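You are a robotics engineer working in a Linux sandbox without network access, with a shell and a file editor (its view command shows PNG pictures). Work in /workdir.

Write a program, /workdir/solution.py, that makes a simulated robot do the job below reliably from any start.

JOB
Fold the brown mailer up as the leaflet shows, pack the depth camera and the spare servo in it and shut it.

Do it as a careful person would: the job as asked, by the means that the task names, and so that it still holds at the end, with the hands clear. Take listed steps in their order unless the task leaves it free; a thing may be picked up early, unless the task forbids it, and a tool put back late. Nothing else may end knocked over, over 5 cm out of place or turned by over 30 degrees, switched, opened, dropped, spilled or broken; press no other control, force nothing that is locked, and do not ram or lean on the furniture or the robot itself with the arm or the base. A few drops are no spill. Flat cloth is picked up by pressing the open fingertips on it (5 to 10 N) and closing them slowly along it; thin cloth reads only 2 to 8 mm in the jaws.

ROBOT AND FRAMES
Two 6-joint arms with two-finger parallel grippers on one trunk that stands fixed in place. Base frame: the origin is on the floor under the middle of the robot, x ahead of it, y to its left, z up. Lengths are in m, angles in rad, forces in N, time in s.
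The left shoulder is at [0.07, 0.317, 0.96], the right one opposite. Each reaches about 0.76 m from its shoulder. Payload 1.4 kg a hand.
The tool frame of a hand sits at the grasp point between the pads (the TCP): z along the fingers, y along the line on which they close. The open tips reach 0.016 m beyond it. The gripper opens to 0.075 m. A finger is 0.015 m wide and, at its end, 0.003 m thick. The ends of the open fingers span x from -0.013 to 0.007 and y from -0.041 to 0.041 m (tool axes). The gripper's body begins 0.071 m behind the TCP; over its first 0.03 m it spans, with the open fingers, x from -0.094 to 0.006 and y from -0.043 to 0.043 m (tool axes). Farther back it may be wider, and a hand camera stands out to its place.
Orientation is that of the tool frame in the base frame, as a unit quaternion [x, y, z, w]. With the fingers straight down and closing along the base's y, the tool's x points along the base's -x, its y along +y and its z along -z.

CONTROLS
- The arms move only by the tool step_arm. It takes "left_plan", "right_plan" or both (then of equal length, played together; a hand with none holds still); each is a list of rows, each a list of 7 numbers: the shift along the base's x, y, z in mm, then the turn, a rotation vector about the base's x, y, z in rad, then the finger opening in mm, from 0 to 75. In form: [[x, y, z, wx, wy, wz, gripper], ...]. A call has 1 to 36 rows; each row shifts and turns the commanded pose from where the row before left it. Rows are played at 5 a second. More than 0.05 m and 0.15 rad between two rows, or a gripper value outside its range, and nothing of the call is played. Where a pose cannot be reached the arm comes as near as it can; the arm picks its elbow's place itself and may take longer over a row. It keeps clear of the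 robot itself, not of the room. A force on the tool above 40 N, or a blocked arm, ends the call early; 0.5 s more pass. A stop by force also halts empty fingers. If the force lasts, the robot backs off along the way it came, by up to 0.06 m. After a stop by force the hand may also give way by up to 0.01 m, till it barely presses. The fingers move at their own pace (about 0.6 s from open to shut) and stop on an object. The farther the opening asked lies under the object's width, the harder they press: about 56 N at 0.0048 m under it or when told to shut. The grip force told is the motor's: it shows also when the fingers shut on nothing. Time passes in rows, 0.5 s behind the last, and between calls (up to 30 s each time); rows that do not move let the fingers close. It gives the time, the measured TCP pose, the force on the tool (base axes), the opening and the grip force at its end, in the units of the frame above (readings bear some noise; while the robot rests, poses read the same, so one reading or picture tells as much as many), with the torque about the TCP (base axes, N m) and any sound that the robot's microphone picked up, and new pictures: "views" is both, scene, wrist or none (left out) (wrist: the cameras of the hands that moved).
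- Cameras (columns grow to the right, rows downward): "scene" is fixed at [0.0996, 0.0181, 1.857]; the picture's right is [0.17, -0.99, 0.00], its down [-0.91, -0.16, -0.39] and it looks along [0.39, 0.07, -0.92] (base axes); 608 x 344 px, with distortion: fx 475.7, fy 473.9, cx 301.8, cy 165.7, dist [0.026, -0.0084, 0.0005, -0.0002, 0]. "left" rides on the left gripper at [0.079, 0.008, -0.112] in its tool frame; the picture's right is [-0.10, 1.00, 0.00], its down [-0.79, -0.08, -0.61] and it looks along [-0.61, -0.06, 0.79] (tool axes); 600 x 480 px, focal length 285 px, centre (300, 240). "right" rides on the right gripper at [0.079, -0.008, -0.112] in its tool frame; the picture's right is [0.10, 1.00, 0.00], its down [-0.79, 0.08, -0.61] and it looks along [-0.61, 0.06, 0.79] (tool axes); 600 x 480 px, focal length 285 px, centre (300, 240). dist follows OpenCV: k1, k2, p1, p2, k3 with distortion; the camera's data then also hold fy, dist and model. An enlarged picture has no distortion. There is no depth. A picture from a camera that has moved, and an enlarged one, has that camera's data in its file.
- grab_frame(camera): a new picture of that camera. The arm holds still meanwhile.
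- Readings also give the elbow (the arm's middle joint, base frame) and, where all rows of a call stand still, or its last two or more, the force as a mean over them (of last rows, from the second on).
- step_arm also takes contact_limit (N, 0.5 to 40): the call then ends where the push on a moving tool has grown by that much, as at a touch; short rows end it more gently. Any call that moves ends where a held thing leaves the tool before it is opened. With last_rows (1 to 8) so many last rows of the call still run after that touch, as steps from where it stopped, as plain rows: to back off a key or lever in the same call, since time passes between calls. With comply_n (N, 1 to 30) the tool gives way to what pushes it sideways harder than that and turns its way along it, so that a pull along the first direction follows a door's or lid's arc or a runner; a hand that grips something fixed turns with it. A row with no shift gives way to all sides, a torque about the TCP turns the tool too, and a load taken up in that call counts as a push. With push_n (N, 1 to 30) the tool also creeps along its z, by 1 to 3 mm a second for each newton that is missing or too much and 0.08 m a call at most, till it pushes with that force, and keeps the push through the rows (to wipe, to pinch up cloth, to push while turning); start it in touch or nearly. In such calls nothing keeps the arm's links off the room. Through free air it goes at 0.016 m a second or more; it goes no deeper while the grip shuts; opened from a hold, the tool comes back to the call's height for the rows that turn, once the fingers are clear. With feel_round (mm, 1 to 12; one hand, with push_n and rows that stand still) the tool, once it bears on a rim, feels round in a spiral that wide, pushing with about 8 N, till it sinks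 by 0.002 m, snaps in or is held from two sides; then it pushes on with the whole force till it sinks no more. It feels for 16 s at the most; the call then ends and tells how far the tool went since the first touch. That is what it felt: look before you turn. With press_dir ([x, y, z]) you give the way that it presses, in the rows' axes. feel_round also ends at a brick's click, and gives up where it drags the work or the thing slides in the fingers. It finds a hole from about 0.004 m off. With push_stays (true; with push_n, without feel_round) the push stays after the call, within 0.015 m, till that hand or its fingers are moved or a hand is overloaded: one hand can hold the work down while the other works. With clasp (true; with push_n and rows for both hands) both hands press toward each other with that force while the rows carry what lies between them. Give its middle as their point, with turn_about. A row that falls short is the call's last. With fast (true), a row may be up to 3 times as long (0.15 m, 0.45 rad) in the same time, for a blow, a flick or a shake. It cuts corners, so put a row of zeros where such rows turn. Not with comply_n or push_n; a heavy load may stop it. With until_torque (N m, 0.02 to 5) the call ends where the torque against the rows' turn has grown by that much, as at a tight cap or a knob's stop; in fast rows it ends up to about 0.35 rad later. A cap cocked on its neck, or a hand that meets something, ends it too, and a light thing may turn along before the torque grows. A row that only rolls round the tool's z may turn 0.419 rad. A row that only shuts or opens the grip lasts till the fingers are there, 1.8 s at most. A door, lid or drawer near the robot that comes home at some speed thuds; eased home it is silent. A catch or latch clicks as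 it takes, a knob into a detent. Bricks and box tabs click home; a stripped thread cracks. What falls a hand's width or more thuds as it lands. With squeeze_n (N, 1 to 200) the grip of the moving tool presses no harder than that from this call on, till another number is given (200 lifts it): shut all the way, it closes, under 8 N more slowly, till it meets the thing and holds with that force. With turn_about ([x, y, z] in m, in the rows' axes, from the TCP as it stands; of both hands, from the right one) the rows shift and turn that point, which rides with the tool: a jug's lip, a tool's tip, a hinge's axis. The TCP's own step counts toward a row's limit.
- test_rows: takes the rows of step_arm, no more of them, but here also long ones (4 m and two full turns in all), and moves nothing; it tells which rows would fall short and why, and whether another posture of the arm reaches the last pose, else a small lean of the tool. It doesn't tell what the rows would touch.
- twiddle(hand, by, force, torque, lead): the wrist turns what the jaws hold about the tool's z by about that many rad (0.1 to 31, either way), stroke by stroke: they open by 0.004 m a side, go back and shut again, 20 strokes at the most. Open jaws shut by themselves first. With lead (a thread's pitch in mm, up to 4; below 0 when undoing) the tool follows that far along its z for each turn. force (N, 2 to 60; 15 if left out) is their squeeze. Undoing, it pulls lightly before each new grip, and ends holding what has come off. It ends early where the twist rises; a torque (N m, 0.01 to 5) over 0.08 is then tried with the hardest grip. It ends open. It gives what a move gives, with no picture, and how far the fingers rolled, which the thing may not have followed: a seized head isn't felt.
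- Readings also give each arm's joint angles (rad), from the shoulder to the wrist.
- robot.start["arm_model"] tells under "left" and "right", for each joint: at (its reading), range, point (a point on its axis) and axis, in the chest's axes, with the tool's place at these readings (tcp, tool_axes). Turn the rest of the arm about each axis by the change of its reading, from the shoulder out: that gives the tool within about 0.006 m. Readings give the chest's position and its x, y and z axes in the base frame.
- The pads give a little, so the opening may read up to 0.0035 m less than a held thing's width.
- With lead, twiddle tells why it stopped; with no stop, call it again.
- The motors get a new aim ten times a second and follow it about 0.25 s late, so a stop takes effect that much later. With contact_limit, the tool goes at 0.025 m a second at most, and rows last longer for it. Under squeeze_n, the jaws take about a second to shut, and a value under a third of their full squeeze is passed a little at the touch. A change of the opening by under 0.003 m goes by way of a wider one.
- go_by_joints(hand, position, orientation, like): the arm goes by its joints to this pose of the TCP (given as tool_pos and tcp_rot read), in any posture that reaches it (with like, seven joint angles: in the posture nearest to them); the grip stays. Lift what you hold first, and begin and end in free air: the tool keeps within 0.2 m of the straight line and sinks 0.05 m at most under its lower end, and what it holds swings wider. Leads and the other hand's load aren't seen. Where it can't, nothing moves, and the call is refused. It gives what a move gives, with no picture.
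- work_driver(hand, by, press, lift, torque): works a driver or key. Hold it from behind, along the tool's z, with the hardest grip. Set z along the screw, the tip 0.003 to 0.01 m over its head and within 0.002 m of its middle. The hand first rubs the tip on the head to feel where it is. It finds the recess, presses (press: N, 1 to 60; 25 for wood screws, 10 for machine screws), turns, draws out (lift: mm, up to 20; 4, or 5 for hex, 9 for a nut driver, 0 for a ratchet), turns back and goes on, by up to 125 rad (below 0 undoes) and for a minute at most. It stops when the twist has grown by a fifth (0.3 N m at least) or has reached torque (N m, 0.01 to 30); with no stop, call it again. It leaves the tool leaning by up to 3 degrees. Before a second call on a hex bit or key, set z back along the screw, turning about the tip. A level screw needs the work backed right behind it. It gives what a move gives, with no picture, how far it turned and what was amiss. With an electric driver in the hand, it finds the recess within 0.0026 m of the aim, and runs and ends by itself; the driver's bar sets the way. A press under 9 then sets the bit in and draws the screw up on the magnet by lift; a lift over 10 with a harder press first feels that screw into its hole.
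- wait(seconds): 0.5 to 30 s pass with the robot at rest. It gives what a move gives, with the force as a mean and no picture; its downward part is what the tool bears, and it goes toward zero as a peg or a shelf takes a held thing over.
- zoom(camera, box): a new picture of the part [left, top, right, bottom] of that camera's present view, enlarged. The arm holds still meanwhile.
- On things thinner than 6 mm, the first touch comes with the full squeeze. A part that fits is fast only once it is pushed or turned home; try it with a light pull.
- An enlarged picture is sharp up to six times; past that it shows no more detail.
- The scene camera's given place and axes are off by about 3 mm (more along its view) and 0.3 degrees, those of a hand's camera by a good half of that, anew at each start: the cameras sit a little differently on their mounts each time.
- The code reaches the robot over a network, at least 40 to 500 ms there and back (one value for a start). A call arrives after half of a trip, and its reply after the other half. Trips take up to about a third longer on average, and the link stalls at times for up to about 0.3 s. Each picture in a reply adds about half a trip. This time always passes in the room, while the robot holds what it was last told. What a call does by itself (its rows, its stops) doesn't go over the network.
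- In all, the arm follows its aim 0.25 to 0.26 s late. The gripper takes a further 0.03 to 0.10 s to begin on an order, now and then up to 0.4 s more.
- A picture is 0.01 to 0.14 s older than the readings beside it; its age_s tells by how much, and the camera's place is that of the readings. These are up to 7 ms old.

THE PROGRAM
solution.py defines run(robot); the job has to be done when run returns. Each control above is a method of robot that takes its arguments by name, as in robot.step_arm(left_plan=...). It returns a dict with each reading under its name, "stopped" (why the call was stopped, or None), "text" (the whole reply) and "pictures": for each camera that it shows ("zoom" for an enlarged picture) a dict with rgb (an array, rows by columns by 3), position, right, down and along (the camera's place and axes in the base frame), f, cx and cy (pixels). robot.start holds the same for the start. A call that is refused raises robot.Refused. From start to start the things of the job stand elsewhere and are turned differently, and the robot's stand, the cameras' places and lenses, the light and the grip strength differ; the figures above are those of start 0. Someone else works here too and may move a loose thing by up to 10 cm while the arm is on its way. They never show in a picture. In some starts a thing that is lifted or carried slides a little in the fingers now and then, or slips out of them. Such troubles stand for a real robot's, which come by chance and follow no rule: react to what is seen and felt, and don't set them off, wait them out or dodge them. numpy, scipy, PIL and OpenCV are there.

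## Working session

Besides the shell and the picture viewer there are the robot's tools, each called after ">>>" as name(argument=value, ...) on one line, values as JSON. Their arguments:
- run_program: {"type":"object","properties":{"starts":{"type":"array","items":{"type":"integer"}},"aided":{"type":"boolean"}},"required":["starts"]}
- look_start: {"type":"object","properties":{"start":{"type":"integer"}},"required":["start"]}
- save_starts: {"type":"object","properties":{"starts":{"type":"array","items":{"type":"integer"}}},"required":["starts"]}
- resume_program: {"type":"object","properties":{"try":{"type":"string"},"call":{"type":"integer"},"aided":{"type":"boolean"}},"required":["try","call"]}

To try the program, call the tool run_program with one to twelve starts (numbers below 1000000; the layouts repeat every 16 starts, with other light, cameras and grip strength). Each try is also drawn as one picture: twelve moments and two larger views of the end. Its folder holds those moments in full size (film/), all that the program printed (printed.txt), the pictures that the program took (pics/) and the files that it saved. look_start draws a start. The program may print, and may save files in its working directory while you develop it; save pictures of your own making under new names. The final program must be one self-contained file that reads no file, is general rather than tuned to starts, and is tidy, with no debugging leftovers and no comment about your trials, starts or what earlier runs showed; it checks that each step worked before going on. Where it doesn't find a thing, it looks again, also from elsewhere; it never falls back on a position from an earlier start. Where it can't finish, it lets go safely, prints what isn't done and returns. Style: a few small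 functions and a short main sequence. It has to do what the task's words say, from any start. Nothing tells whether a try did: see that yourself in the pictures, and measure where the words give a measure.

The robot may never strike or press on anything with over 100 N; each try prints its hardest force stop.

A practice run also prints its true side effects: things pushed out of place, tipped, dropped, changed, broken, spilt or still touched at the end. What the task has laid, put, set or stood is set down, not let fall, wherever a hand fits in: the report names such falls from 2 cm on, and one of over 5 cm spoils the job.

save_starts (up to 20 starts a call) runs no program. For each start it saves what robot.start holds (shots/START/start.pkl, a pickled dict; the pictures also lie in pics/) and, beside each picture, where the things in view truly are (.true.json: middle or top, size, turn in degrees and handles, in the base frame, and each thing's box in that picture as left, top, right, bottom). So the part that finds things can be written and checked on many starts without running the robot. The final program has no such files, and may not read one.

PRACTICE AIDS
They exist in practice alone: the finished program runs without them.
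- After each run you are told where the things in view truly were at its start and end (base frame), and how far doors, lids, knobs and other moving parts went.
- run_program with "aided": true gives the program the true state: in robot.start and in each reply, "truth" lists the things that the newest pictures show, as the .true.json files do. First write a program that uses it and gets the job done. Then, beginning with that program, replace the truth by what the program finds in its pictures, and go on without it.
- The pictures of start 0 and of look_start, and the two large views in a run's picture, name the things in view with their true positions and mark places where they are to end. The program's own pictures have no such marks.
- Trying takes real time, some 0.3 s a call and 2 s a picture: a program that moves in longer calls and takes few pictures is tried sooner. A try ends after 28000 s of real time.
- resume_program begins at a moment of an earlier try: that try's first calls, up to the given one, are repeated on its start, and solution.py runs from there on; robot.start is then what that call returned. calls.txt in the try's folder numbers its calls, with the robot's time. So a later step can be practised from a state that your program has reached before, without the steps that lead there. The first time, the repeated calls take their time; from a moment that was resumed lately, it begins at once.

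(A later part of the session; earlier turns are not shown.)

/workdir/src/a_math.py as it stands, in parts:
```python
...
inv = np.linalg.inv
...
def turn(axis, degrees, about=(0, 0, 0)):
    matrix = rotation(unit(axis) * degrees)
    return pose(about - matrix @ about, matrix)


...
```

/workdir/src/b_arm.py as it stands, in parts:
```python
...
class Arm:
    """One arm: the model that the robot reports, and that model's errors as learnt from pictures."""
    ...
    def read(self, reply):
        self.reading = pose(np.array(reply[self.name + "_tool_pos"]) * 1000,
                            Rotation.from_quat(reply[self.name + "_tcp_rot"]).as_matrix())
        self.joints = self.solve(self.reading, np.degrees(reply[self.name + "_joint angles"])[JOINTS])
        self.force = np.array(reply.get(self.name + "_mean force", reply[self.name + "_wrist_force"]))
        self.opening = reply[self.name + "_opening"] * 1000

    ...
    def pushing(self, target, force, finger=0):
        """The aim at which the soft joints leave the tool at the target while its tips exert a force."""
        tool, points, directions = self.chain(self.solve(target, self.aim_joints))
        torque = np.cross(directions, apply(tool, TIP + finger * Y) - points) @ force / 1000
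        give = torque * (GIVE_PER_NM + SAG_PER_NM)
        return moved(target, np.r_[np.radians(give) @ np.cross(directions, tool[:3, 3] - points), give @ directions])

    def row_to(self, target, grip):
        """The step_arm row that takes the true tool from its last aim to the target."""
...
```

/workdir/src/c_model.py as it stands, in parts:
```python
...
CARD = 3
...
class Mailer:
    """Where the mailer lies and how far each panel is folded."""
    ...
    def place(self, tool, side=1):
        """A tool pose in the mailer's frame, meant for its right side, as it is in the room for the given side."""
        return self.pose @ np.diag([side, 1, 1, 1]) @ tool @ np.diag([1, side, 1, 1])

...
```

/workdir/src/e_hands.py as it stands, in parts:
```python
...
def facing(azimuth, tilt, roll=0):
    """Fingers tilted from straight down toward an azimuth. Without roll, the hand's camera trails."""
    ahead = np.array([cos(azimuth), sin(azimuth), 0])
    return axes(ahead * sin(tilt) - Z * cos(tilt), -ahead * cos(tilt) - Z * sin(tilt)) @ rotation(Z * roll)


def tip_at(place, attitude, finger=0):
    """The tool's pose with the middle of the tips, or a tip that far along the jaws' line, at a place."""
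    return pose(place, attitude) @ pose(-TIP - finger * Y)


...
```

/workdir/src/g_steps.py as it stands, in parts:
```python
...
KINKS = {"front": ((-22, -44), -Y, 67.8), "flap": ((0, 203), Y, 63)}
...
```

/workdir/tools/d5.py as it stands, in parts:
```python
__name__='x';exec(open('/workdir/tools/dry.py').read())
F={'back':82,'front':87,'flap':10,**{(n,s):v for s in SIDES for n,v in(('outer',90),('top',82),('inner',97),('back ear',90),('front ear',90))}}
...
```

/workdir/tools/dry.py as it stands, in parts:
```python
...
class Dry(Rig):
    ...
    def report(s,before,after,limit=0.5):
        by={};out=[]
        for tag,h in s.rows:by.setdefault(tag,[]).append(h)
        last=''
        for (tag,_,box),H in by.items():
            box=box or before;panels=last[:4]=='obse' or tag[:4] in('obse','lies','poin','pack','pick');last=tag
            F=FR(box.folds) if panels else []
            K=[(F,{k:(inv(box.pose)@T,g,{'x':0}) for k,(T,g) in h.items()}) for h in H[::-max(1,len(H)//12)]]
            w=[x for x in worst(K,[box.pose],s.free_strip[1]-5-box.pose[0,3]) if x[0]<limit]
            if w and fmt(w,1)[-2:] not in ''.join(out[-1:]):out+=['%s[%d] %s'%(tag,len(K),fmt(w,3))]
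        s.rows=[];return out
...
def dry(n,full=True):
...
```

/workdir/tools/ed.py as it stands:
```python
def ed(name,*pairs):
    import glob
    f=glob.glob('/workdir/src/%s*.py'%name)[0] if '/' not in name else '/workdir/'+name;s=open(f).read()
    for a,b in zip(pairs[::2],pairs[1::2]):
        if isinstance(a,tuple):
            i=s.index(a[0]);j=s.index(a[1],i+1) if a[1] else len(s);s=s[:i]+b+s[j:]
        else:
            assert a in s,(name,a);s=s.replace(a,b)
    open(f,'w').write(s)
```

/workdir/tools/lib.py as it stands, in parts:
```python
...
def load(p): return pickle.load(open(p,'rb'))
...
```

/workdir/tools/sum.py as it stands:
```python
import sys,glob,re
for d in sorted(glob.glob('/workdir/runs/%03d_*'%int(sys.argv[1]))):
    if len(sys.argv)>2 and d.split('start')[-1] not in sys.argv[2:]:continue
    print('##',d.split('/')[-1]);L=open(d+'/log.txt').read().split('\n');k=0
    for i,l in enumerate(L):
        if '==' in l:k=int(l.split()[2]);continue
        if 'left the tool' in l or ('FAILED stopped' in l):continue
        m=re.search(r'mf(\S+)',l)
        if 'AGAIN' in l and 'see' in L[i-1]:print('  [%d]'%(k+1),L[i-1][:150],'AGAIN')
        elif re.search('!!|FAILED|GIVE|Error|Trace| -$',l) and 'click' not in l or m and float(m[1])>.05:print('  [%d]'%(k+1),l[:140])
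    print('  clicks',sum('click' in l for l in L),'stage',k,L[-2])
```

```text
truly, parts that move: brown mailer right inner wall turns from 90 (shut) to 0 (open) degrees: -0 at the start, -0 to 111.7 on the way, 101.2 at the end; brown mailer right wall top turns from 90 (shut) to 0 (open) degrees: -0 at the start, -0 to 82.8 on the way, 78 at the end; brown mailer right front ear turns from 90 (shut) to 0 (open) degrees: -0 at the start, -5.4 to 165 on the way, 89.8 at the end; brown mailer right outer wall turns from 90 (shut) to 0 (open) degrees: -0 at the start, -0 to 92.8 on the way, 89.7 at the end; brown mailer left wall top turns from 90 (shut) to 0 (open) degrees: -0 at the start, -0.1 to 86.7 on the way, 79.6 at the end; brown mailer left inner wall turns from 90 (shut) to 0 (open) degrees: -0 at the start, -0.1 to 111.3 on the way, 99.6 at the end; brown mailer left outer wall turns from 90 (shut) to 0 (open) degrees: -0 at the start, -0 to 91.8 on the way, 89.6 at the end; brown mailer right back ear turns from 90 (shut) to 0 (open) degrees: 0 at the start, -6.5 to 159.4 on the way, 89.8 at the end

start 8: the program ran to its end; ended at 1097 s after 463 calls; force stops 0; side effects: none; picture: runs/057_start8/film.png
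truly, at the start (base frame, m): brown mailer middle [0.409, 0.053, 0.741], turned -66.0 degrees; depth camera middle [0.537, -0.262, 0.749], turned -109.0 degrees; brown mailer inside top [0.413, 0.055, 0.743], turned -66.0 degrees; spare servo middle [0.528, 0.347, 0.75], turned -110.0 degrees; brown mailer right front ear middle [0.378, -0.074, 0.741], turned to -0.0 degrees (shut 90.0, open 0.0); brown mailer front wall middle [0.335, 0.019, 0.741], turned to 0.0 degrees (shut 90.0, open 0.0); brown mailer right outer wall middle [0.456, -0.051, 0.741], turned to -0.0 degrees (shut 90.0, open 0.0); brown mailer right wall top middle [0.47, -0.082, 0.741], turned to -0.0 degrees (shut 90.0, open 0.0); brown mailer right inner wall middle [0.484, -0.112, 0.741], turned to -0.0 degrees (shut 90.0, open 0.0); brown mailer left front ear middle [0.293, 0.113, 0.741], turned to -0.0 degrees (shut 90.0, open 0.0); brown mailer right back ear middle [0.525, -0.007, 0.741], turned to 0.0 degrees (shut 90.0, open 0.0); brown mailer back wall middle [0.484, 0.087, 0.741], turned to -0.0 degrees (shut 90.0, open 0.0); brown mailer left outer wall middle [0.362, 0.157, 0.741], turned to -0.0 degrees (shut 90.0, open 0.0); brown mailer left wall top middle [0.348, 0.188, 0.741], turned to -0.0 degrees (shut 90.0, open 0.0); brown mailer left back ear middle [0.44, 0.18, 0.741], turned to 0.0 degrees (shut 90.0, open 0.0); brown mailer right lid wing middle [0.596, 0.035, 0.741], turned to 0.0 degrees (shut 90.0, open 0.0)
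truly, at the end (base frame, m): brown mailer middle [0.425, 0.066, 0.741], turned -114.0 degrees; depth camera middle [0.396, 0.054, 0.752], turned -112.0 degrees; brown mailer inside top [0.428, 0.064, 0.743], turned -114.0 degrees; spare servo middle [0.453, 0.076, 0.753], turned -113.0 degrees; brown mailer right lid wing middle [0.421, -0.014, 0.852], turned to 84.1 degrees (shut 90.0, open 0.0); brown mailer right wall top middle [0.393, -0.008, 0.802], turned to 93.8 degrees (shut 90.0, open 0.0); brown mailer right outer wall middle [0.391, -0.011, 0.772], turned to 89.6 degrees (shut 90.0, open 0.0); brown mailer right inner wall middle [0.394, -0.004, 0.772], turned to 85.5 degrees (shut 90.0, open 0.0); brown mailer tuck flap middle [0.467, 0.047, 0.929], turned to 9.3 degrees (shut 90.0, open 0.0); brown mailer left lid wing middle [0.48, 0.12, 0.852], turned to 91.4 degrees (shut 90.0, open 0.0); brown mailer lid middle [0.471, 0.045, 0.852], turned to -0.3 degrees (shut 90.0, open 0.0); brown mailer front wall middle [0.378, 0.086, 0.772], turned to 91.2 degrees (shut 90.0, open 0.0); brown mailer left wall top middle [0.457, 0.139, 0.803], turned to 81.6 degrees (shut 90.0, open 0.0); brown mailer left front ear middle [0.431, 0.151, 0.77], turned to 89.5 degrees (shut 90.0, open 0.0); brown mailer back wall middle [0.472, 0.045, 0.772], turned to 90.4 degrees (shut 90.0, open 0.0); brown mailer left outer wall middle [0.458, 0.142, 0.772], turned to 89.6 degrees (shut 90.0, open 0.0)
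truly, parts that move: brown mailer right front ear turns from 90 (shut) to 0 (open) degrees: -0 at the start, -7.4 to 170.1 on the way, 89.8 at the end; brown mailer front wall turns from 90 (shut) to 0 (open) degrees: 0 at the start, 0 to 140.1 on the way, 91.2 at the end; brown mailer right outer wall turns from 90 (shut) to 0 (open) degrees: -0 at the start, -0 to 92.1 on the way, 89.6 at the end; brown mailer right wall top turns from 90 (shut) to 0 (open) degrees: -0 at the start, -0 to 94.2 on the way, 93.8 at the end; brown mailer right inner wall turns from 90 (shut) to 0 (open) degrees: -0 at the start, -0 to 111.3 on the way, 85.5 at the end; brown mailer left front ear turns from 90 (shut) to 0 (open) degrees: -0 at the start, -7.4 to 172 on the way, 89.5 at the end; brown mailer right back ear turns from 90 (shut) to 0 (open) degrees: 0 at the start, -15 to 159.1 on the way, 89.5 at the end; brown mailer back wall turns from 90 (shut) to 0 (open) degrees: -0 at the start, -0.1 to 143.3 on the way, 90.4 at the end

start 12: the program ran to its end; ended at 52 s after 26 calls; force stops 0; side effects: none; picture: runs/057_start12/film.png
truly, at the start (base frame, m): brown mailer middle [0.265, -0.025, 0.741], turned -59.0 degrees; depth camera middle [0.25, -0.295, 0.749], turned 146.0 degrees; brown mailer inside top [0.268, -0.023, 0.743], turned -59.0 degrees; spare servo middle [0.403, 0.331, 0.75], turned -124.0 degrees; brown mailer left back ear middle [0.281, 0.104, 0.741], turned to 0.0 degrees (shut 90.0, open 0.0); brown mailer left lid wing middle [0.356, 0.139, 0.741], turned to 0.0 degrees (shut 90.0, open 0.0); brown mailer right outer wall middle [0.323, -0.123, 0.741], turned to -0.0 degrees (shut 90.0, open 0.0); brown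 mailer right wall top middle [0.341, -0.152, 0.741], turned to -0.0 degrees (shut 90.0, open 0.0); brown mailer right front ear middle [0.248, -0.154, 0.741], turned to -0.0 degrees (shut 90.0, open 0.0); brown mailer right inner wall middle [0.357, -0.18, 0.741], turned to -0.0 degrees (shut 90.0, open 0.0); brown mailer back wall middle [0.335, 0.017, 0.741], turned to -0.0 degrees (shut 90.0, open 0.0); brown mailer lid middle [0.404, 0.058, 0.741], turned to -0.0 degrees (shut 90.0, open 0.0); brown mailer left outer wall middle [0.206, 0.073, 0.741], turned to -0.0 degrees (shut 90.0, open 0.0); brown mailer left wall top middle [0.189, 0.102, 0.741], turned to -0.0 degrees (shut 90.0, open 0.0); brown mailer right back ear middle [0.386, -0.072, 0.741], turned to 0.0 degrees (shut 90.0, open 0.0); brown mailer left inner wall middle [0.172, 0.13, 0.741], turned to -0.0 degrees (shut 90.0, open 0.0)
truly, at the end (base frame, m): brown mailer middle [0.265, -0.025, 0.741], turned -59.0 degrees; depth camera middle [0.25, -0.295, 0.749], turned 146.0 degrees; brown mailer inside top [0.268, -0.023, 0.743], turned -59.0 degrees; spare servo middle [0.403, 0.331, 0.75], turned -124.0 degrees; brown mailer right outer wall middle [0.323, -0.123, 0.741], turned to -0.0 degrees (shut 90.0, open 0.0); brown mailer right wall top middle [0.341, -0.152, 0.741], turned to -0.0 degrees (shut 90.0, open 0.0); brown mailer right front ear middle [0.248, -0.154, 0.741], turned to -0.0 degrees (shut 90.0, open 0.0); brown mailer right inner wall middle [0.357, -0.18, 0.741], turned to -0.0 degrees (shut 90.0, open 0.0); brown mailer right back ear middle [0.386, -0.072, 0.741], turned to 0.0 degrees (shut 90.0, open 0.0); brown mailer front wall middle [0.195, -0.067, 0.741],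 turned to 0.0 degrees (shut 90.0, open 0.0); brown mailer back wall middle [0.335, 0.017, 0.741], turned to -0.0 degrees (shut 90.0, open 0.0); brown mailer left back ear middle [0.281, 0.104, 0.741], turned to 0.0 degrees (shut 90.0, open 0.0); brown mailer left outer wall middle [0.206, 0.073, 0.741], turned to -0.0 degrees (shut 90.0, open 0.0); brown mailer left lid wing middle [0.356, 0.139, 0.741], turned to 0.0 degrees (shut 90.0, open 0.0); brown mailer left wall top middle [0.189, 0.102, 0.741], turned to -0.0 degrees (shut 90.0, open 0.0); brown mailer right lid wing middle [0.453, -0.023, 0.741], turned to 0.0 degrees (shut 90.0, open 0.0)
truly, parts that move: brown mailer left back ear turns from 90 (shut) to 0 (open) degrees: 0 at the start, 0 to 0 on the way, 0 at the end; brown mailer left lid wing turns from 90 (shut) to 0 (open) degrees: 0 at the start, 0 to 0 on the way, 0 at the end; brown mailer right outer wall turns from 90 (shut) to 0 (open) degrees: -0 at the start, -0 to -0 on the way, -0 at the end; brown mailer right wall top turns from 90 (shut) to 0 (open) degrees: -0 at the start, -0 to -0 on the way, -0 at the end; brown mailer right front ear turns from 90 (shut) to 0 (open) degrees: -0 at the start, -0 to -0 on the way, -0 at the end; brown mailer right inner wall turns from 90 (shut) to 0 (open) degrees: -0 at the start, -0 to -0 on the way, -0 at the end; brown mailer back wall turns from 90 (shut) to 0 (open) degrees: -0 at the start, -0 to -0 on the way, -0 at the end; brown mailer lid turns from 90 (shut) to 0 (open) degrees: -0 at the start, -0 to -0 on the way, -0 at the end
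Not done: could not find the mailer (a pose is out of reach); the later steps are left undone.

start 29: the program ran to its end; ended at 1125 s after 489 calls; force stops 0; side effects: none; picture: runs/057_start29/film.png
truly, at the start (base frame, m): brown mailer middle [0.406, 0.044, 0.741], turned -89.0 degrees; depth camera middle [0.596, -0.143, 0.749], turned 156.0 degrees; brown mailer inside top [0.41, 0.044, 0.743], turned -89.0 degrees; spare servo middle [0.51, 0.295, 0.75], turned 0.0 degrees; brown mailer left inner wall middle [0.402, 0.225, 0.741], turned to -0.0 degrees (shut 90.0, open 0.0); brown mailer left front ear middle [0.323, 0.145, 0.741], turned to -0.0 degrees (shut 90.0, open 0.0); brown mailer left wall top middle [0.403, 0.192, 0.741], turned to -0.0 degrees (shut 90.0, open 0.0); brown mailer left outer wall middle [0.404, 0.158, 0.741], turned to -0.0 degrees (shut 90.0, open 0.0); brown mailer left back ear middle [0.484, 0.148, 0.741], turned to 0.0 degrees (shut 90.0, open 0.0); brown mailer front wall middle [0.324, 0.042, 0.741], turned to 0.0 degrees (shut 90.0, open 0.0); brown mailer back wall middle [0.488, 0.045, 0.741], turned to -0.0 degrees (shut 90.0, open 0.0); brown mailer left lid wing middle [0.566, 0.141, 0.741], turned to 0.0 degrees (shut 90.0, open 0.0); brown mailer right front ear middle [0.327, -0.06, 0.741], turned to -0.0 degrees (shut 90.0, open 0.0); brown mailer lid middle [0.568, 0.047, 0.741], turned to -0.0 degrees (shut 90.0, open 0.0); brown mailer right outer wall middle [0.408, -0.07, 0.741], turned to -0.0 degrees (shut 90.0, open 0.0); brown mailer right back ear middle [0.488, -0.057, 0.741], turned to 0.0 degrees (shut 90.0, open 0.0)
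truly, at the end (base frame, m): brown mailer middle [0.476, 0.175, 0.741], turned -109.0 degrees; depth camera middle [0.443, 0.157, 0.752], turned -113.0 degrees; brown mailer inside top [0.48, 0.174, 0.743], turned -109.0 degrees; spare servo middle [0.498, 0.183, 0.753], turned -117.0 degrees; brown mailer right lid wing middle [0.481, 0.096, 0.852], turned to 87.0 degrees (shut 90.0, open 0.0); brown mailer right wall top middle [0.451, 0.099, 0.802], turned to 94.0 degrees (shut 90.0, open 0.0); brown mailer right outer wall middle [0.45, 0.096, 0.772], turned to 89.6 degrees (shut 90.0, open 0.0); brown mailer right inner wall middle [0.452, 0.103, 0.772], turned to 85.3 degrees (shut 90.0, open 0.0); brown mailer tuck flap middle [0.521, 0.16, 0.929], turned to 9.8 degrees (shut 90.0, open 0.0); brown mailer lid middle [0.526, 0.158, 0.852], turned to 1.2 degrees (shut 90.0, open 0.0); brown mailer front wall middle [0.428, 0.191, 0.772], turned to 91.2 degrees (shut 90.0, open 0.0); brown mailer left lid wing middle [0.528, 0.234, 0.852], turned to 89.1 degrees (shut 90.0, open 0.0); brown mailer left wall top middle [0.502, 0.251, 0.803], turned to 88.5 degrees (shut 90.0, open 0.0); brown mailer back wall middle [0.526, 0.158, 0.772], turned to 89.3 degrees (shut 90.0, open 0.0); brown mailer left front ear middle [0.475, 0.26, 0.77], turned to 89.5 degrees (shut 90.0, open 0.0); brown mailer left inner wall middle [0.501, 0.247, 0.773], turned to 90.8 degrees (shut 90.0, open 0.0)
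truly, parts that move: brown mailer left inner wall turns from 90 (shut) to 0 (open) degrees: -0 at the start, -0 to 109.8 on the way, 90.8 at the end; brown mailer left front ear turns from 90 (shut) to 0 (open) degrees: -0 at the start, -14.3 to 166.3 on the way, 89.5 at the end; brown mailer left wall top turns from 90 (shut) to 0 (open) degrees: -0 at the start, -0.1 to 96.2 on the way, 88.5 at the end; brown mailer left outer wall turns from 90 (shut) to 0 (open) degrees: -0 at the start, -0 to 90.9 on the way, 89.5 at the end; brown mailer left back ear turns from 90 (shut) to 0 (open) degrees: 0 at the start, -13.9 to 158.2 on the way, 89.4 at the end; brown mailer front wall turns from 90 (shut) to 0 (open) degrees: 0 at the start, 0 to 143.3 on the way, 91.2 at the end; brown mailer back wall turns from 90 (shut) to 0 (open) degrees: -0 at the start, -0.2 to 142.9 on the way, 89.3 at the end; brown mailer left lid wing turns from 90 (shut) to 0 (open) degrees: 0 at the start, -0.7 to 153.9 on the way, 89.1 at the end

start 31: the program ran to its end; ended at 1412 s after 527 calls; force stops 2, the hardest at 40 N; side effects: none; picture: runs/057_start31/film.png
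truly, at the start (base frame, m): brown mailer middle [0.535, 0.149, 0.741], turned 121.0 degrees; depth camera middle [0.485, -0.153, 0.749], turned -179.0 degrees; brown mailer inside top [0.531, 0.147, 0.743], turned 121.0 degrees; spare servo middle [0.435, 0.474, 0.75], turned -7.0 degrees; brown mailer right inner wall middle [0.443, 0.304, 0.741], turned to -0.0 degrees (shut 90.0, open 0.0); brown mailer right wall top middle [0.459, 0.276, 0.741], turned to -0.0 degrees (shut 90.0, open 0.0)
truly, at the end (base frame, m): brown mailer middle [0.421, 0.12, 0.741], turned -106.0 degrees; depth camera middle [0.39, 0.101, 0.752], turned -106.0 degrees; brown mailer inside top [0.425, 0.118, 0.743], turned -106.0 degrees; spare servo middle [0.45, 0.134, 0.753], turned -103.0 degrees; brown mailer right wall top middle [0.399, 0.042, 0.803], turned to 84.5 degrees (shut 90.0, open 0.0); brown mailer right lid wing middle [0.434, 0.041, 0.853], turned to 90.3 degrees (shut 90.0, open 0.0); brown mailer right front ear middle [0.368, 0.051, 0.773], turned to 89.4 degrees (shut 90.0, open 0.0); brown mailer right outer wall middle [0.398, 0.039, 0.772], turned to 89.5 degrees (shut 90.0, open 0.0); brown mailer right inner wall middle [0.4, 0.046, 0.773], turned to 94.8 degrees (shut 90.0, open 0.0); brown mailer right back ear middle [0.428, 0.034, 0.772], turned to 89.4 degrees (shut 90.0, open 0.0); brown mailer front wall middle [0.368, 0.135, 0.771], turned to 84.1 degrees (shut 90.0, open 0.0); brown mailer left lid wing middle [0.474, 0.179, 0.853], turned to 91.6 degrees (shut 90.0, open 0.0); brown mailer tuck flap middle [0.474, 0.104, 0.929], turned to 9.4 degrees (shut 90.0, open 0.0); brown mailer lid middle [0.476, 0.104, 0.852], turned to 1.6 degrees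 (shut 90.0, open 0.0); brown mailer left wall top middle [0.443, 0.197, 0.803], turned to 86.6 degrees (shut 90.0, open 0.0); brown mailer left front ear middle [0.412, 0.205, 0.773], turned to 89.4 degrees (shut 90.0, open 0.0)
truly, parts that move: brown mailer right inner wall turns from 90 (shut) to 0 (open) degrees: -0 at the start, -0 to 111.2 on the way, 94.8 at the end; brown mailer right wall top turns from 90 (shut) to 0 (open) degrees: -0 at the start, -0.1 to 98.1 on the way, 84.5 at the end; brown mailer right back ear turns from 90 (shut) to 0 (open) degrees: 0 at the start, -10.9 to 160.2 on the way, 89.4 at the end; brown mailer right lid wing turns from 90 (shut) to 0 (open) degrees: 0 at the start, -0.8 to 154.5 on the way, 90.3 at the end; brown mailer right outer wall turns from 90 (shut) to 0 (open) degrees: -0 at the start, -0 to 91.4 on the way, 89.5 at the end; brown mailer lid turns from 90 (shut) to 0 (open) degrees: -0 at the start, -0.1 to 11.3 on the way, 1.6 at the end; brown mailer back wall turns from 90 (shut) to 0 (open) degrees: -0 at the start, -0.2 to 141.4 on the way, 86.4 at the end; brown mailer right front ear turns from 90 (shut) to 0 (open) degrees: -0 at the start, -18.2 to 168.1 on the way, 89.4 at the end
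```

```bash
cd /workdir; python3 tools/sum.py 57 | cut -c1-130
```

```text
## 057_start12
  [1] 21 !! left hand out of reach, approached as far as the arm can: row 9 (row 9: the arm would meet the other arm; short by 0.0
  [1] 21 FAILED a pose is out of reach
  [1] 26 !! right hand out of reach, approached as far as the arm can: row 6 (row 6: the arm would meet the other arm; short by 0.
  clicks 0 stage 0 end t=52
## 057_start17
  [5] 172  see (388 -44 10) e(-7 -7 -0) mf0.00 flap=22/17 F=75/72 LF=-2/0 RF=-3/0 AGAIN
  [12] 379 FAILED the servo is not in the hand
  [12] 382 !! left hand out of reach, approached as far as the arm can: row 5 (row 5: the arm would meet the robot's body; short b
  clicks 2 stage 17 end t=1403
## 057_start18
  [3] 144  see (437 71 -177) e(8 2 0) mf0.01 flap=7/8 AGAIN
  [5] 189  see (437 29 178) e(8 4 1) mf0.00 lid=-4/0 flap=37/20 F=74/72 LF=-4/0 RF=-2/0 AGAIN
  [12] 375 FAILED the servo is no longer where it was
  [13] 453 !! stopped in row 10 (right hand): the force on the tool changed by as much as was asked; the commanded pose now lies o
  [16] 504 !! stopped in row 13 (right hand): the force on the tool passed its limit at 41 N (the readings are from after the stop
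  [16] 514 FAILED the hand has missed the card
  [16] 523 FAILED the hand has missed the card
  [16] 527 GIVE UP at 16 fold the tuck flap
  clicks 2 stage 15 end t=1200
## 057_start20
  [1] 44 !! stopped in row 5 (left hand): the force on the tool changed by as much as was asked; the commanded pose now lies on th
  [2] 130 !! right hand out of reach, approached as far as the arm can: row 1 (row 1: the arm can't take that pose from this postu
  [2] 130 FAILED a pose is out of reach
  [2] 151 !! right hand out of reach, approached as far as the arm can: row 1 (row 1: the arm can't take that pose from this postu
  [2] 151 FAILED a pose is out of reach
  [2] 166  see (388 -79 -1) e(-4 -0 -0) mf0.13 F=20/9
  [2] 172 !! right hand out of reach, approached as far as the arm can: row 1 (row 1: the arm can't take that pose from this postu
  [2] 172 FAILED a pose is out of reach
  [2] 176 GIVE UP at 2 lift the front wall
  clicks 0 stage 1 end t=346
## 057_start21
  [1] 67 FAILED the depth camera is out of reach
  [1] 83 FAILED the depth camera is not in the hand
  [3] 191  see (349 -74 -5) e(-3 -1 0) mf0.01 flap=6/6 AGAIN
  [5] 236  see (346 -37 6) e(-5 -0 0) mf0.00 flap=24/19 F=74/72 LF=1/0 RF=-2/0 AGAIN
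  [13] 510 !! stopped in row 10 (right hand): the force on the tool changed by as much as was asked; the commanded pose now lies o
  [16] 561 !! stopped in row 13 (right hand): the force on the tool passed its limit at 40 N (the readings are from after the stop
  [16] 570 !! stopped in row 13 (right hand): the force on the tool passed its limit at 40 N (the readings are from after the stop
  [16] 580 FAILED the hand has missed the card
  [16] 584 GIVE UP at 16 fold the tuck flap
  clicks 2 stage 15 end t=1283
## 057_start29
  [1] 56 FAILED the depth camera is out of reach
  [5] 188  see (386 -25 -1) e(-0 3 0) mf0.00 flap=20/15 F=73/71 LF=0/0 RF=-1/0 AGAIN
  [13] 414 !! stopped in row 9 (right hand): the force on the tool changed by as much as was asked; the commanded pose now lies on
  [16] 466 FAILED the hand has missed the card
  [16] 476 FAILED the hand has missed the card
  [16] 485 FAILED the hand has missed the card
  [16] 489 GIVE UP at 16 fold the tuck flap
  clicks 2 stage 15 end t=1125
## 057_start3
  [1] 47 FAILED the depth camera is not in the hand
  [5] 175  see (389 -30 8) e(-22 4 0) mf0.00 flap=21/11 F=74/71 LF=-2/0 RF=4/0 AGAIN
  [16] 483 FAILED the hand has missed the card
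  clicks 2 stage 17 end t=1263
## 057_start31
  [2] 129  see (392 73 177) e(7 -2 -0) mf0.01 F=8/9 AGAIN
  [5] 185  see (386 25 172) e(5 -2 0) mf0.00 flap=25/17 F=74/72 LF=-4/0 RF=-5/0 AGAIN
  [5] 209  see (386 18 176) e(6 -2 0) mf0.00 F=76/75 LF=-4/0 RF=-5/0 AGAIN
  [16] 504 !! stopped in row 13 (right hand): the force on the tool passed its limit at 40 N (the readings are from after the stop
  [16] 513 !! stopped in row 13 (right hand): the force on the tool passed its limit at 40 N (the readings are from after the stop
  [16] 523 FAILED the hand has missed the card
  [16] 527 GIVE UP at 16 fold the tuck flap
  clicks 2 stage 15 end t=1412
## 057_start7
  [5] 196  see (383 -51 2) e(1 -1 -1) mf0.00 flap=24/16 F=76/73 LF=-1/0 RF=-2/0 AGAIN
  [12] 405 !! stopped in row 5 (left hand): the force on the tool passed its limit at 46 N (the readings are from after the stop);
  [12] 408 !! left hand out of reach, approached as far as the arm can: row 4 (row 4: the arm would meet the robot's body; short b
  [17] 556  see (367 62 -147) e(4 -0 0) mf0.00 lid=7/8 flap=68/66 B=93/91 AGAIN
  [17] 557 !! right hand out of reach, approached as far as the arm can: row 16 (row 16: the arm would meet the robot's body; shor
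  [17] 557 FAILED a pose is out of reach
  [17] 567 FAILED the hand has missed the card
  [17] 571 GIVE UP at 17 shut the lid
  clicks 2 stage 16 end t=1339
## 057_start8
  [16] 432 FAILED the hand has missed the card
  [16] 441 FAILED the hand has missed the card
  [16] 459 FAILED the hand has missed the card
  [16] 463 GIVE UP at 16 fold the tuck flap
  clicks 2 stage 15 end t=1096
```

```bash
cd /workdir && cat > tools/mv.sh <<'EOF'
#!/bin/bash
# mv.sh RUN START FROM TO
awk -v a=$3 -v b=$4 '$1+0>=a && $1+0<=b' /workdir/runs/$(printf %03d $1)_start$2/moves.txt | grep -v "left the tool" | cut -c1-${5:-130}
EOF
chmod +x tools/mv.sh; tools/mv.sh 57 17 162 172; echo; tools/mv.sh 57 8 425 445; echo; tools/mv.sh 57 18 500 510; echo; tools/mv.sh 57 3 478 492
```

```text
162 fold_fron l(-47 18 -1)F(-1 1 21) r(10 -26 33)F(-6 -3 4) d(1 3 2) B=80 F=131
163 fold_fron l(-65 -32 92) d(1 41 6) B=78 F=76
164 fold_fron r(8 -65 13) d(0 2 0) F=72
165 insist r(8 -64 13)
166 insist r(10 -63 18)
167 insist r(7 -63 22) d(-0 4 0)
168 fold_fron r(-8 -208 94)
169 fold_fron l(-124 95 191)
170 observe l(33 151 196) r(-74 -223 194)
172  see (388 -44 10) e(-7 -7 -0) mf0.00 flap=22/17 F=75/72 LF=-2/0 RF=-3/0
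172 AGAIN fold the front wall

425 let_go l(-19 40 147)g49.6 flap=9
426 let_go l(-70 41 189)g49.6
427 observe l(-171 -80 196)g72.6 r(185 54 195)
429  see (378 42 -107) e(-10 -3 0) mf0.00 Rw=86/84
430 _ l(-171 -80 196)g72.6
430 == 15 fold the lid's wings t=1022
431 take r(80 -78 60)F(8 -3 21)g29.9 d(-51 24 -2) RB=91 Ri=92 Rt=88
432 take r(78 -69 62)F(7 0 20) tilt4
432 FAILED the hand has missed the card
433 back_off l(-118 -109 196)g72.6 r(77 -63 65)
434 back_off l(-120 -109 197)g72.6
435 back_off r(75 -64 66) RB=89
436 back_off r(119 -71 147)
436 AGAIN fold the tuck flap
437 observe l(-119 -108 196)g72.6 r(230 47 194)
439  see (415 82 -110) e(-10 -4 0) mf0.00 flap=10/9
440 take r(80 -75 59)F(9 -3 20)g30.5 d(-44 20 -1) RB=91 RF=91 Ri=90 Rt=90
441 take r(79 -66 60)F(5 0 15) d(-2 -2 0) F=91 RB=90 RF=90 Ri=86 Rt=94
441 FAILED the hand has missed the card
442 back_off l(-74 -128 197)g72.6 r(77 -65 63)
443 back_off l(-76 -126 199)g72.6
444 back_off r(77 -65 64)
445 back_off r(118 -77 146)
445 AGAIN fold the tuck flap

500 observe l(-178 -66 195) r(171 74 195)
502  see (392 40 -108) e(9 4 0) mf0.00 Rw=90/91
503 _ l(-178 -66 195)
503 == 15 fold the lid's wings t=1151
504 !! stopped in row 13 (right hand): the force on the tool passed its limit at 41 N (the readings are from after the stop); the 
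504 take r(77 -72 54)g32.0 d(-18 11 -2) tilt22 B=87 RB=91 Ri=88 Rt=91
504 FAILED stopped in row 13 (right hand): the force on the tool passed its limit at 41 N (the readings are from after the stop); 
505 back_off l(-157 -82 195) r(76 -73 55)g29.6 tilt20 RB=89
506 back_off l(-156 -82 195) tilt20
507 back_off r(76 -72 55)g29.6 tilt20
508 back_off r(111 -64 142)g29.6 d(0 -6 1) lid=-0
508 AGAIN fold the tuck flap
509 observe l(-158 -72 196) r(191 79 194)

478 observe l(-168 -90 197) r(179 54 197)
480  see (373 44 -107) e(-22 4 0) mf0.01 Rw=94/91
481 _ l(-168 -90 197)
481 == 15 fold the lid's wings t=1128
482 take r(76 -86 59)F(8 -3 21)g29.7 d(-52 23 0) RB=91 RF=91 Ri=89 Rt=91
483 take r(75 -79 61)F(4 0 16) F=91 RB=89 RF=90 Ri=86 Rt=94
483 FAILED the hand has missed the card
484 back_off l(-115 -115 197) r(74 -75 64)
485 back_off l(-115 -115 197)
486 back_off r(73 -73 64)
487 back_off r(115 -82 147)
487 AGAIN fold the tuck flap
488 observe l(-118 -118 195) r(233 32 195)
490  see (413 86 -107) e(-22 2 0) mf0.00 flap=8/7 Rt=83/94 Ri=97/86
491 take r(52 -68 40)g30.1
492 take r(51 -75 41)g2.4 d(-1 6 1)
```

```bash
cd /workdir && python3 - <<'EOF'
import sys;sys.path.insert(0,'tools')
from ed import ed
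ed('tools/dry.py',"last=''","last='obse'","tag[:4] in('obse',","tag[:4] in('take','obse',","(inv(box.pose)@T,g,{'x':0})","(inv(box.pose)@T,g,{'x':0,**({'front':45,'lid':45,'flap':45} if tag[:4]=='take' else {})})")
EOF
python3 tools/dry.py 8f 15f; grep -A3 "== 15" runs/056_start9/moves.txt | cut -c1-120;  grep -B4 "== 15" runs/056_start9/moves.txt | cut -c1-120; grep -B4 -A2 "== 15" runs/057_start17/moves.txt | cut -c1-120
```

```text
layout 8
   old the ears take:97[5] L(wing,-1)@0=-2
   e side walls take:97[5] L(wing,-1)@0=-1 Lflap@0=-0
   e side walls take:97[5] R(wing,1)@0=-2
   ide walls in take:97[5] L(wing,-1)@0=-2
   ide walls in take:97[5] R(wing,1)@0=-2
   depth camera take:97[5] R(wing,1)@0=-2
    lid's wings take:97[5] Rflap@0=-0
    lid's wings take:97[5] Lflap@0=-0
   he tuck flap take:97[5] Lflap@0=-1
   he tuck flap fold_flap:46[11] arms@8=0
layout 15
  survey lr lr r lr lr lr lr 
   old the ears take:97[5] R(wing,1)@0=-2
   e side walls take:97[5] L(wing,-1)@0=-1 Lflap@0=-0
   e side walls take:97[5] R(wing,1)@0=-2
   ide walls in take:97[5] L(wing,-1)@0=-2
   ide walls in take:97[5] R(wing,1)@0=-2
   depth camera take:97[5] R(wing,1)@0=-2
    lid's wings take:97[5] Rflap@0=-0
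    lid's wings take:97[5] Lflap@0=-0
   he tuck flap take:97[5] Lflap@0=-1
   he tuck flap fold_flap:46[11] arms@8=0
475 == 15 fold the lid's wings t=1121
476 take r(51 -54 41)g30.0
477 take r(51 -54 41)g2.5
478 fold_flap r(52 -53 39)F(5 -3 17)g2.5
471 let_go l(-73 55 190)F(3 -8 -1)g50.0
472 observe l(-174 -64 196) r(180 72 197)
474  see (373 42 -107) e(1 -3 -0) mf0.01 Rw=90/91
475 _ l(-174 -64 196)
475 == 15 fold the lid's wings t=1121
513 let_go l(-67 51 188)F(2 -7 -2)g50.2
514 observe l(-166 -71 194)g72.8 r(186 65 198)
516  see (377 42 -107) e(-4 -5 -0) mf0.00 Rw=90/88
517 _ l(-167 -71 194)g72.8
517 == 15 fold the lid's wings t=1300
518 take r(55 -56 40)g30.4 Ri=97
519 take r(55 -60 40)g2.5 d(-1 4 1)
```

```bash
cd /workdir && tools/mv.sh 57 17 183 196; echo; sed -n '/== 4/,/== 5/p' runs/057_start8/moves.txt | cut -c1-120; echo;  sed -n '/== 3/,/== 4/p' runs/057_start8/moves.txt | cut -c1-120 | tail -12; echo; sed -n '/== 4/,/== 5/p' runs/056_start14/moves.txt | cut -c1-120 | tail -11
```

```text
183 hold_down l(-44 15 12)
184 hold_down l(-47 18 -1)F(-2 1 20)
185 fold_fron l(-47 18 -1)F(-2 1 20) r(11 -108 3)
186 fold_fron l(-47 18 -1)F(-1 1 21) r(11 -20 36)F(-4 -4 5) F=135 LF=-1 RF=-1
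187 fold_fron l(-64 -1 93) d(1 5 1) B=80 F=130
188 fold_fron r(11 -20 29)F(-1 -4 11) d(-1 4 1) F=139 LF=-5 RF=-5
189 insist r(11 -20 26)F(-3 -4 13) d(0 2 0) B=78 F=142 LF=-9 RF=-9
190 insist r(11 -21 25)F(-5 -2 11) LF=-12 RF=-12
191 insist r(12 -22 25)F(3 -2 9) F=143 LF=-13 RF=-13
192 fold_fron r(9 -178 93) d(-0 8 1) F=85 LF=-1 RF=-1
193 fold_fron l(-134 114 190)
194 observe l(22 169 196) r(-49 -204 194)
196  see (388 -50 4) e(-7 -6 0) mf0.00 flap=24/11 F=88/85 LF=-3/-1 RF=-4/-1

164 == 4 fold the back wall t=344
165 fold_fron l(-120 -33 140)F(-4 9 -2) r(11 -129 3)
166 hold_down l(-46 15 11)
167 hold_down l(-49 18 -2)F(2 -3 20)
168 fold_fron l(-49 18 -2)F(2 -3 20) r(8 -108 1)
169 fold_fron l(-49 18 -2)F(1 -1 20) r(8 -22 32) F=134
170 fold_fron l(-66 -3 92) d(1 9 2) B=82 F=124
171 fold_fron r(7 -23 26)F(-3 -5 11) d(-0 2 0) F=138 LF=-3 RF=-3
172 insist r(8 -23 25)F(-4 -4 10) F=139 LF=-6 RF=-6
173 insist r(8 -23 25)F(2 -4 7) LF=-7 RF=-7
174 insist r(7 -23 25)F(0 -2 7)
175 fold_fron r(-2 -185 91) d(1 16 2) B=80 F=83 LF=-1 RF=-1
176 fold_fron l(-136 108 190)
177 observe l(6 164 196) r(-45 -214 193)
179  see (389 -43 1) e(-12 -1 -0) mf0.00 flap=20/15 F=85/83 LF=-0/-1 RF=-4/-1
180 _ l(6 164 196)
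180 == 5 fold the front wall t=389

153 fold_back l(-15 109 41) r(-15 -17 -1)F(-0 -2 16)
154 fold_back l(-10 5 52)F(-6 4 3) r(-15 -17 -1)F(-0 -3 17) B=129
155 fold_back r(-8 -188 44)
156 fold_back l(-11 2 37)F(-1 4 10) B=139 LB=-4 RB=-4
157 insist l(-10 1 35)F(4 2 10) B=142 LB=-9 RB=-9
158 insist l(-10 0 35)F(4 0 7) B=143 LB=-13 RB=-13
159 insist l(-10 0 35)F(6 -2 5) LB=-15 RB=-15
160 fold_back l(-5 143 86) B=83 LB=-1 RB=-1
161 observe l(-7 193 195) r(-24 -187 194)
163  see (386 -75 -3) e(-12 -4 -0) mf0.01 flap=20/15 B=85/83 LB=-4/-1 RB=-3/-1
164 _ l(-6 193 195)
164 == 4 fold the back wall t=344

208 fold_fron l(-29 25 0)F(1 -2 18) r(30 -37 42) d(2 2 2) B=77 F=108
209 fold_fron l(-29 20 1)F(2 -3 14) r(29 -16 28)F(-3 -7 10) d(2 9 4) B=75 F=141 LF=-11 Lo=0 RF=-11
210 insist l(-29 19 1)F(2 -3 13) r(29 -15 26)F(-0 -6 11) F=143 LF=-17 RF=-17
211 insist l(-29 19 1)F(2 -2 13) r(29 -15 24)F(-1 -6 13) F=145 LF=-23 RF=-23
212 insist l(-29 20 1)F(1 -2 13) r(29 -14 22)F(3 -6 11) F=148 LF=-32 RF=-32
213 fold_fron l(-29 19 1)F(2 -1 14) r(18 -165 94) F=87 LF=-14 RF=-14
214 fold_fron l(-109 133 191)
215 observe l(33 200 196) r(-33 -184 195)
217  see (392 -83 4) e(10 0 -0) mf0.00 lid=-4/0 flap=28/21 F=90/87 LF=-20/-14 RF=-15/-14
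218 _ l(33 200 196)
218 == 5 fold the front wall t=491
```

```bash
cd /workdir && python3 tools/dry.py 12; tools/mv.sh 57 12 1 30 220; echo; tools/mv.sh 57 20 125 134 260; grep -E "^ *(129|130)\b" runs/057_start20/calls.txt | cut -c1-600
```

```text
layout 12
   e mailer out drag:71[10] Rbody@0=-1
   e mailer out drag:72[4] Rbody@0=-5
1 find_blan l(-230 192 240) r(236 -86 241)
6 survey l(-120 90 180) r(96 -36 179)
9 survey l(-121 82 70) r(90 -43 72)
12 survey l(-89 200 78) r(181 39 80)
15 survey l(-112 141 189) r(137 -6 190)
18 survey l(-56 142 129) r(114 45 129)
21 !! left hand out of reach, approached as far as the arm can: row 9 (row 9: the arm would meet the other arm; short by 0.002 m and 0.087 rad)
21 survey l(-71 128 142) r(107 24 144)
21 FAILED a pose is out of reach
22 back_off l(-72 128 142) r(107 21 143)
23 back_off l(-72 128 142)
24 back_off l(-94 90 225)
25 back_off r(108 20 143)
26 !! right hand out of reach, approached as far as the arm can: row 6 (row 6: the arm would meet the other arm; short by 0.01 m and 0.0 rad)
26 back_off r(86 -11 188)

125 kink r(19 -77 6)
126 kink r(18 -79 1)F(-5 -2 6)
127 kink r(18 -77 0)g69.1
128 kink r(16 -83 -3)F(1 2 25)g67.4
129 kink r(18 -69 15)F(2 0 16)g46.2 d(0 -3 -1) F=11
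130 !! right hand out of reach, approached as far as the arm can: row 1 (row 1: the arm can't take that pose from this posture; short by 0.0 m and 0.087 rad)
130 kink r(17 -79 26)
130 FAILED a pose is out of reach
131 back_off l(-12 235 194) r(18 -76 24)F(1 -1 19)g73.9
132 back_off l(-12 235 194) r(18 -76 24)F(0 -2 19)g73.9
133 back_off r(20 -73 26)F(1 -1 20)g73.7
134 back_off r(15 -29 78)F(6 6 -2) d(-1 20 1)
134 AGAIN lift the front wall
129 237.3 s step_arm
130 239.4 s step_arm
```

```bash
cd /workdir && grep -E "^(129|130|150|151|171|172) " runs/057_start20/moves.txt | cut -c1-250; grep -h "left the tool" runs/057_*/log.txt | cut -d' ' -f2- | sed 's/[0-9]\+/N/g' | sort | uniq -c; cat tools/lib.py | head -30
```

```text
129 kink r(18 -69 15)F(2 0 16)g46.2 d(0 -3 -1) F=11
130 !! right hand out of reach, approached as far as the arm can: row 1 (row 1: the arm can't take that pose from this posture; short by 0.0 m and 0.087 rad)
130 kink r(17 -79 26)
130 FAILED a pose is out of reach
150 kink r(17 -71 17)F(2 0 20)g56.7 B=-0 F=45
151 !! right hand out of reach, approached as far as the arm can: row 1 (row 1: the arm can't take that pose from this posture; short by 0.0 m and 0.087 rad)
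151 kink r(17 -77 26) F=20
151 FAILED a pose is out of reach
171 kink r(15 -72 17)F(3 2 18)g56.3 F=47
172 !! right hand out of reach, approached as far as the arm can: row 1 (row 1: the arm can't take that pose from this posture; short by 0.0 m and 0.087 rad)
172 kink r(15 -78 26) F=21
172 FAILED a pose is out of reach
      6 !! stopped in row N (left hand): the held thing left the tool; the commanded pose is now the measured one
      5 !! stopped in row N (right hand): the held thing left the tool; the commanded pose is now the measured one
import sys,pickle,glob,os,json
for _f in sorted(glob.glob('/workdir/src/[a-x]_*.py')):exec(compile(open(_f).read(),_f,'exec'))
np.set_printoptions(precision=1,suppress=True,linewidth=200)
def tbox(r):
    t=[x for x in r['truth'] if x['name']=='brown mailer'][0]
    return pose([t['centre'][0]*1000,t['centre'][1]*1000,740])@turn(Z,t['yaw'])
def load(p): return pickle.load(open(p,'rb'))
def grid(I,cols,out='v/a.png',scale=1):
    h=max(i.shape[0] for i in I);w=max(i.shape[1] for i in I);M=np.zeros((h*-(-len(I)//cols),w*cols,3),np.uint8)
    for k,i in enumerate(I):M[k//cols*h:k//cols*h+i.shape[0],k%cols*w:k%cols*w+i.shape[1]]=np.clip(i,0,255)
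    if scale!=1:M=cv2.resize(M,None,fx=scale,fy=scale,interpolation=cv2.INTER_AREA)
    cv2.imwrite('/workdir/'+out,M[:,:,::-1])
def RV(r): return View({**r['pic'],'rgb':cv2.imdecode(r['png'],1)},r['pose'],r['tool'])
def REC(run,start): return {r['n']:r for r in load('/workdir/runs/%03d_start%d/rec.pkl'%(run,start))}
LONG={'lid':'lid','flap':'flap','B':'back','F':'front',**{a+k:(n,s) for a,s in(('L',-1),('R',1)) for k,n in dict(w='wing',B='back ear',F='front ear',o='outer',t='top',i='inner').items()}}
def TM(r): return Mailer(r['B'],{LONG[k]:v for k,v in r['A'].items()})
def layer(l): return np.dstack([l*127+128]*3)
def overlay(v,solids,hand=True):
    im=np.clip(v.rgb,0,255).astype('u1').copy()
    for s in solids:cv2.polylines(im,[cv2.convexHull(np.round(v.project(s)*8).astype('i4'))],1,(255,0,0),1,cv2.LINE_AA,3)
    if hand:cv2.drawContours(im,cv2.findContours(1-v.clear,1,1)[0],-1,(0,255,0),1)
    return im
```

```bash
cd /workdir && cat > /tmp/k.py <<'EOF'
exec(open('/workdir/tools/lib.py').read())
for run,s in((57,20),(56,4),(57,17),(57,8)):
    ck=pickle.loads(load('runs/%03d_start%d/ck.pkl'%(run,s))[1]);a=Arm.__new__(Arm);a.__dict__=ck['arms'][1];box=Mailer(*ck['box']);near=ck['near']
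    spot, away, width = KINKS['front'];attitude=facing(180,5);finger = -np.sign(attitude[:, 1] @ away)
    def at(height, roll, opening=width, force=0):
        pivot, offset = np.array([*spot, CARD + height]), finger * opening / 2
        tool = box.place(turn(np.cross(away, Z), roll, pivot) @ tip_at(pivot, attitude, offset), near)
        return a.pushing(tool, -force * Z, near * offset)
    for i in range(30):a.row_to(at(-1,-3),0)
    for r in(1,4,8,12,16,20,25,30,35):a.row_to(at(-1,r,force=17),0)
    print(s,a.aim_joints,a.error[:6])
print(a.range.T)
EOF
python3 /tmp/k.py; grep -h "joints allow" runs/05[67]_*/*.txt | head -3
```

```text
20 [ 34.3  64.5  63.7  69.9 119.6  42.7] [-0.1 -1.1  0.4 -1.  -2.   1.6]
4 [ 33.8  63.8  65.2  69.3 119.5  42.9] [-0.1 -1.1  0.4 -1.1 -2.   1.7]
17 [ 33.2  61.5  69.   62.  117.7  36.4] [ 0.  -0.7  0.1  1.2  1.3 -0.1]
8 [ 34.2  62.2  67.8  64.5 118.   47.4] [-0.2 -0.7 -0.   2.7 -0.4 -3.7]
[[-148.  -88.    2.  -88.    2. -118.]
 [ 173.  118.  175.   88.  178.  118.]]
```

```bash
cd /workdir && cat > solution.py <<'EOF'
def run(robot):
    print(robot.start['text'][-900:])
    for row in ([0,0,0,0,0,0,45],[0,0,0,0,0,0,75],[0,0,0,0.03,0,0,75],[0,0,0,-0.03,0,0,75],[0,0,3,0,0,0,75]):
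        print(row,robot.test_rows(right_plan=[row])['text'][:300])
    print(robot.step_arm(right_plan=[[0,0,0,0,0,0,75]]*3)['text'][:300])
EOF
```

```text
(no output)
```

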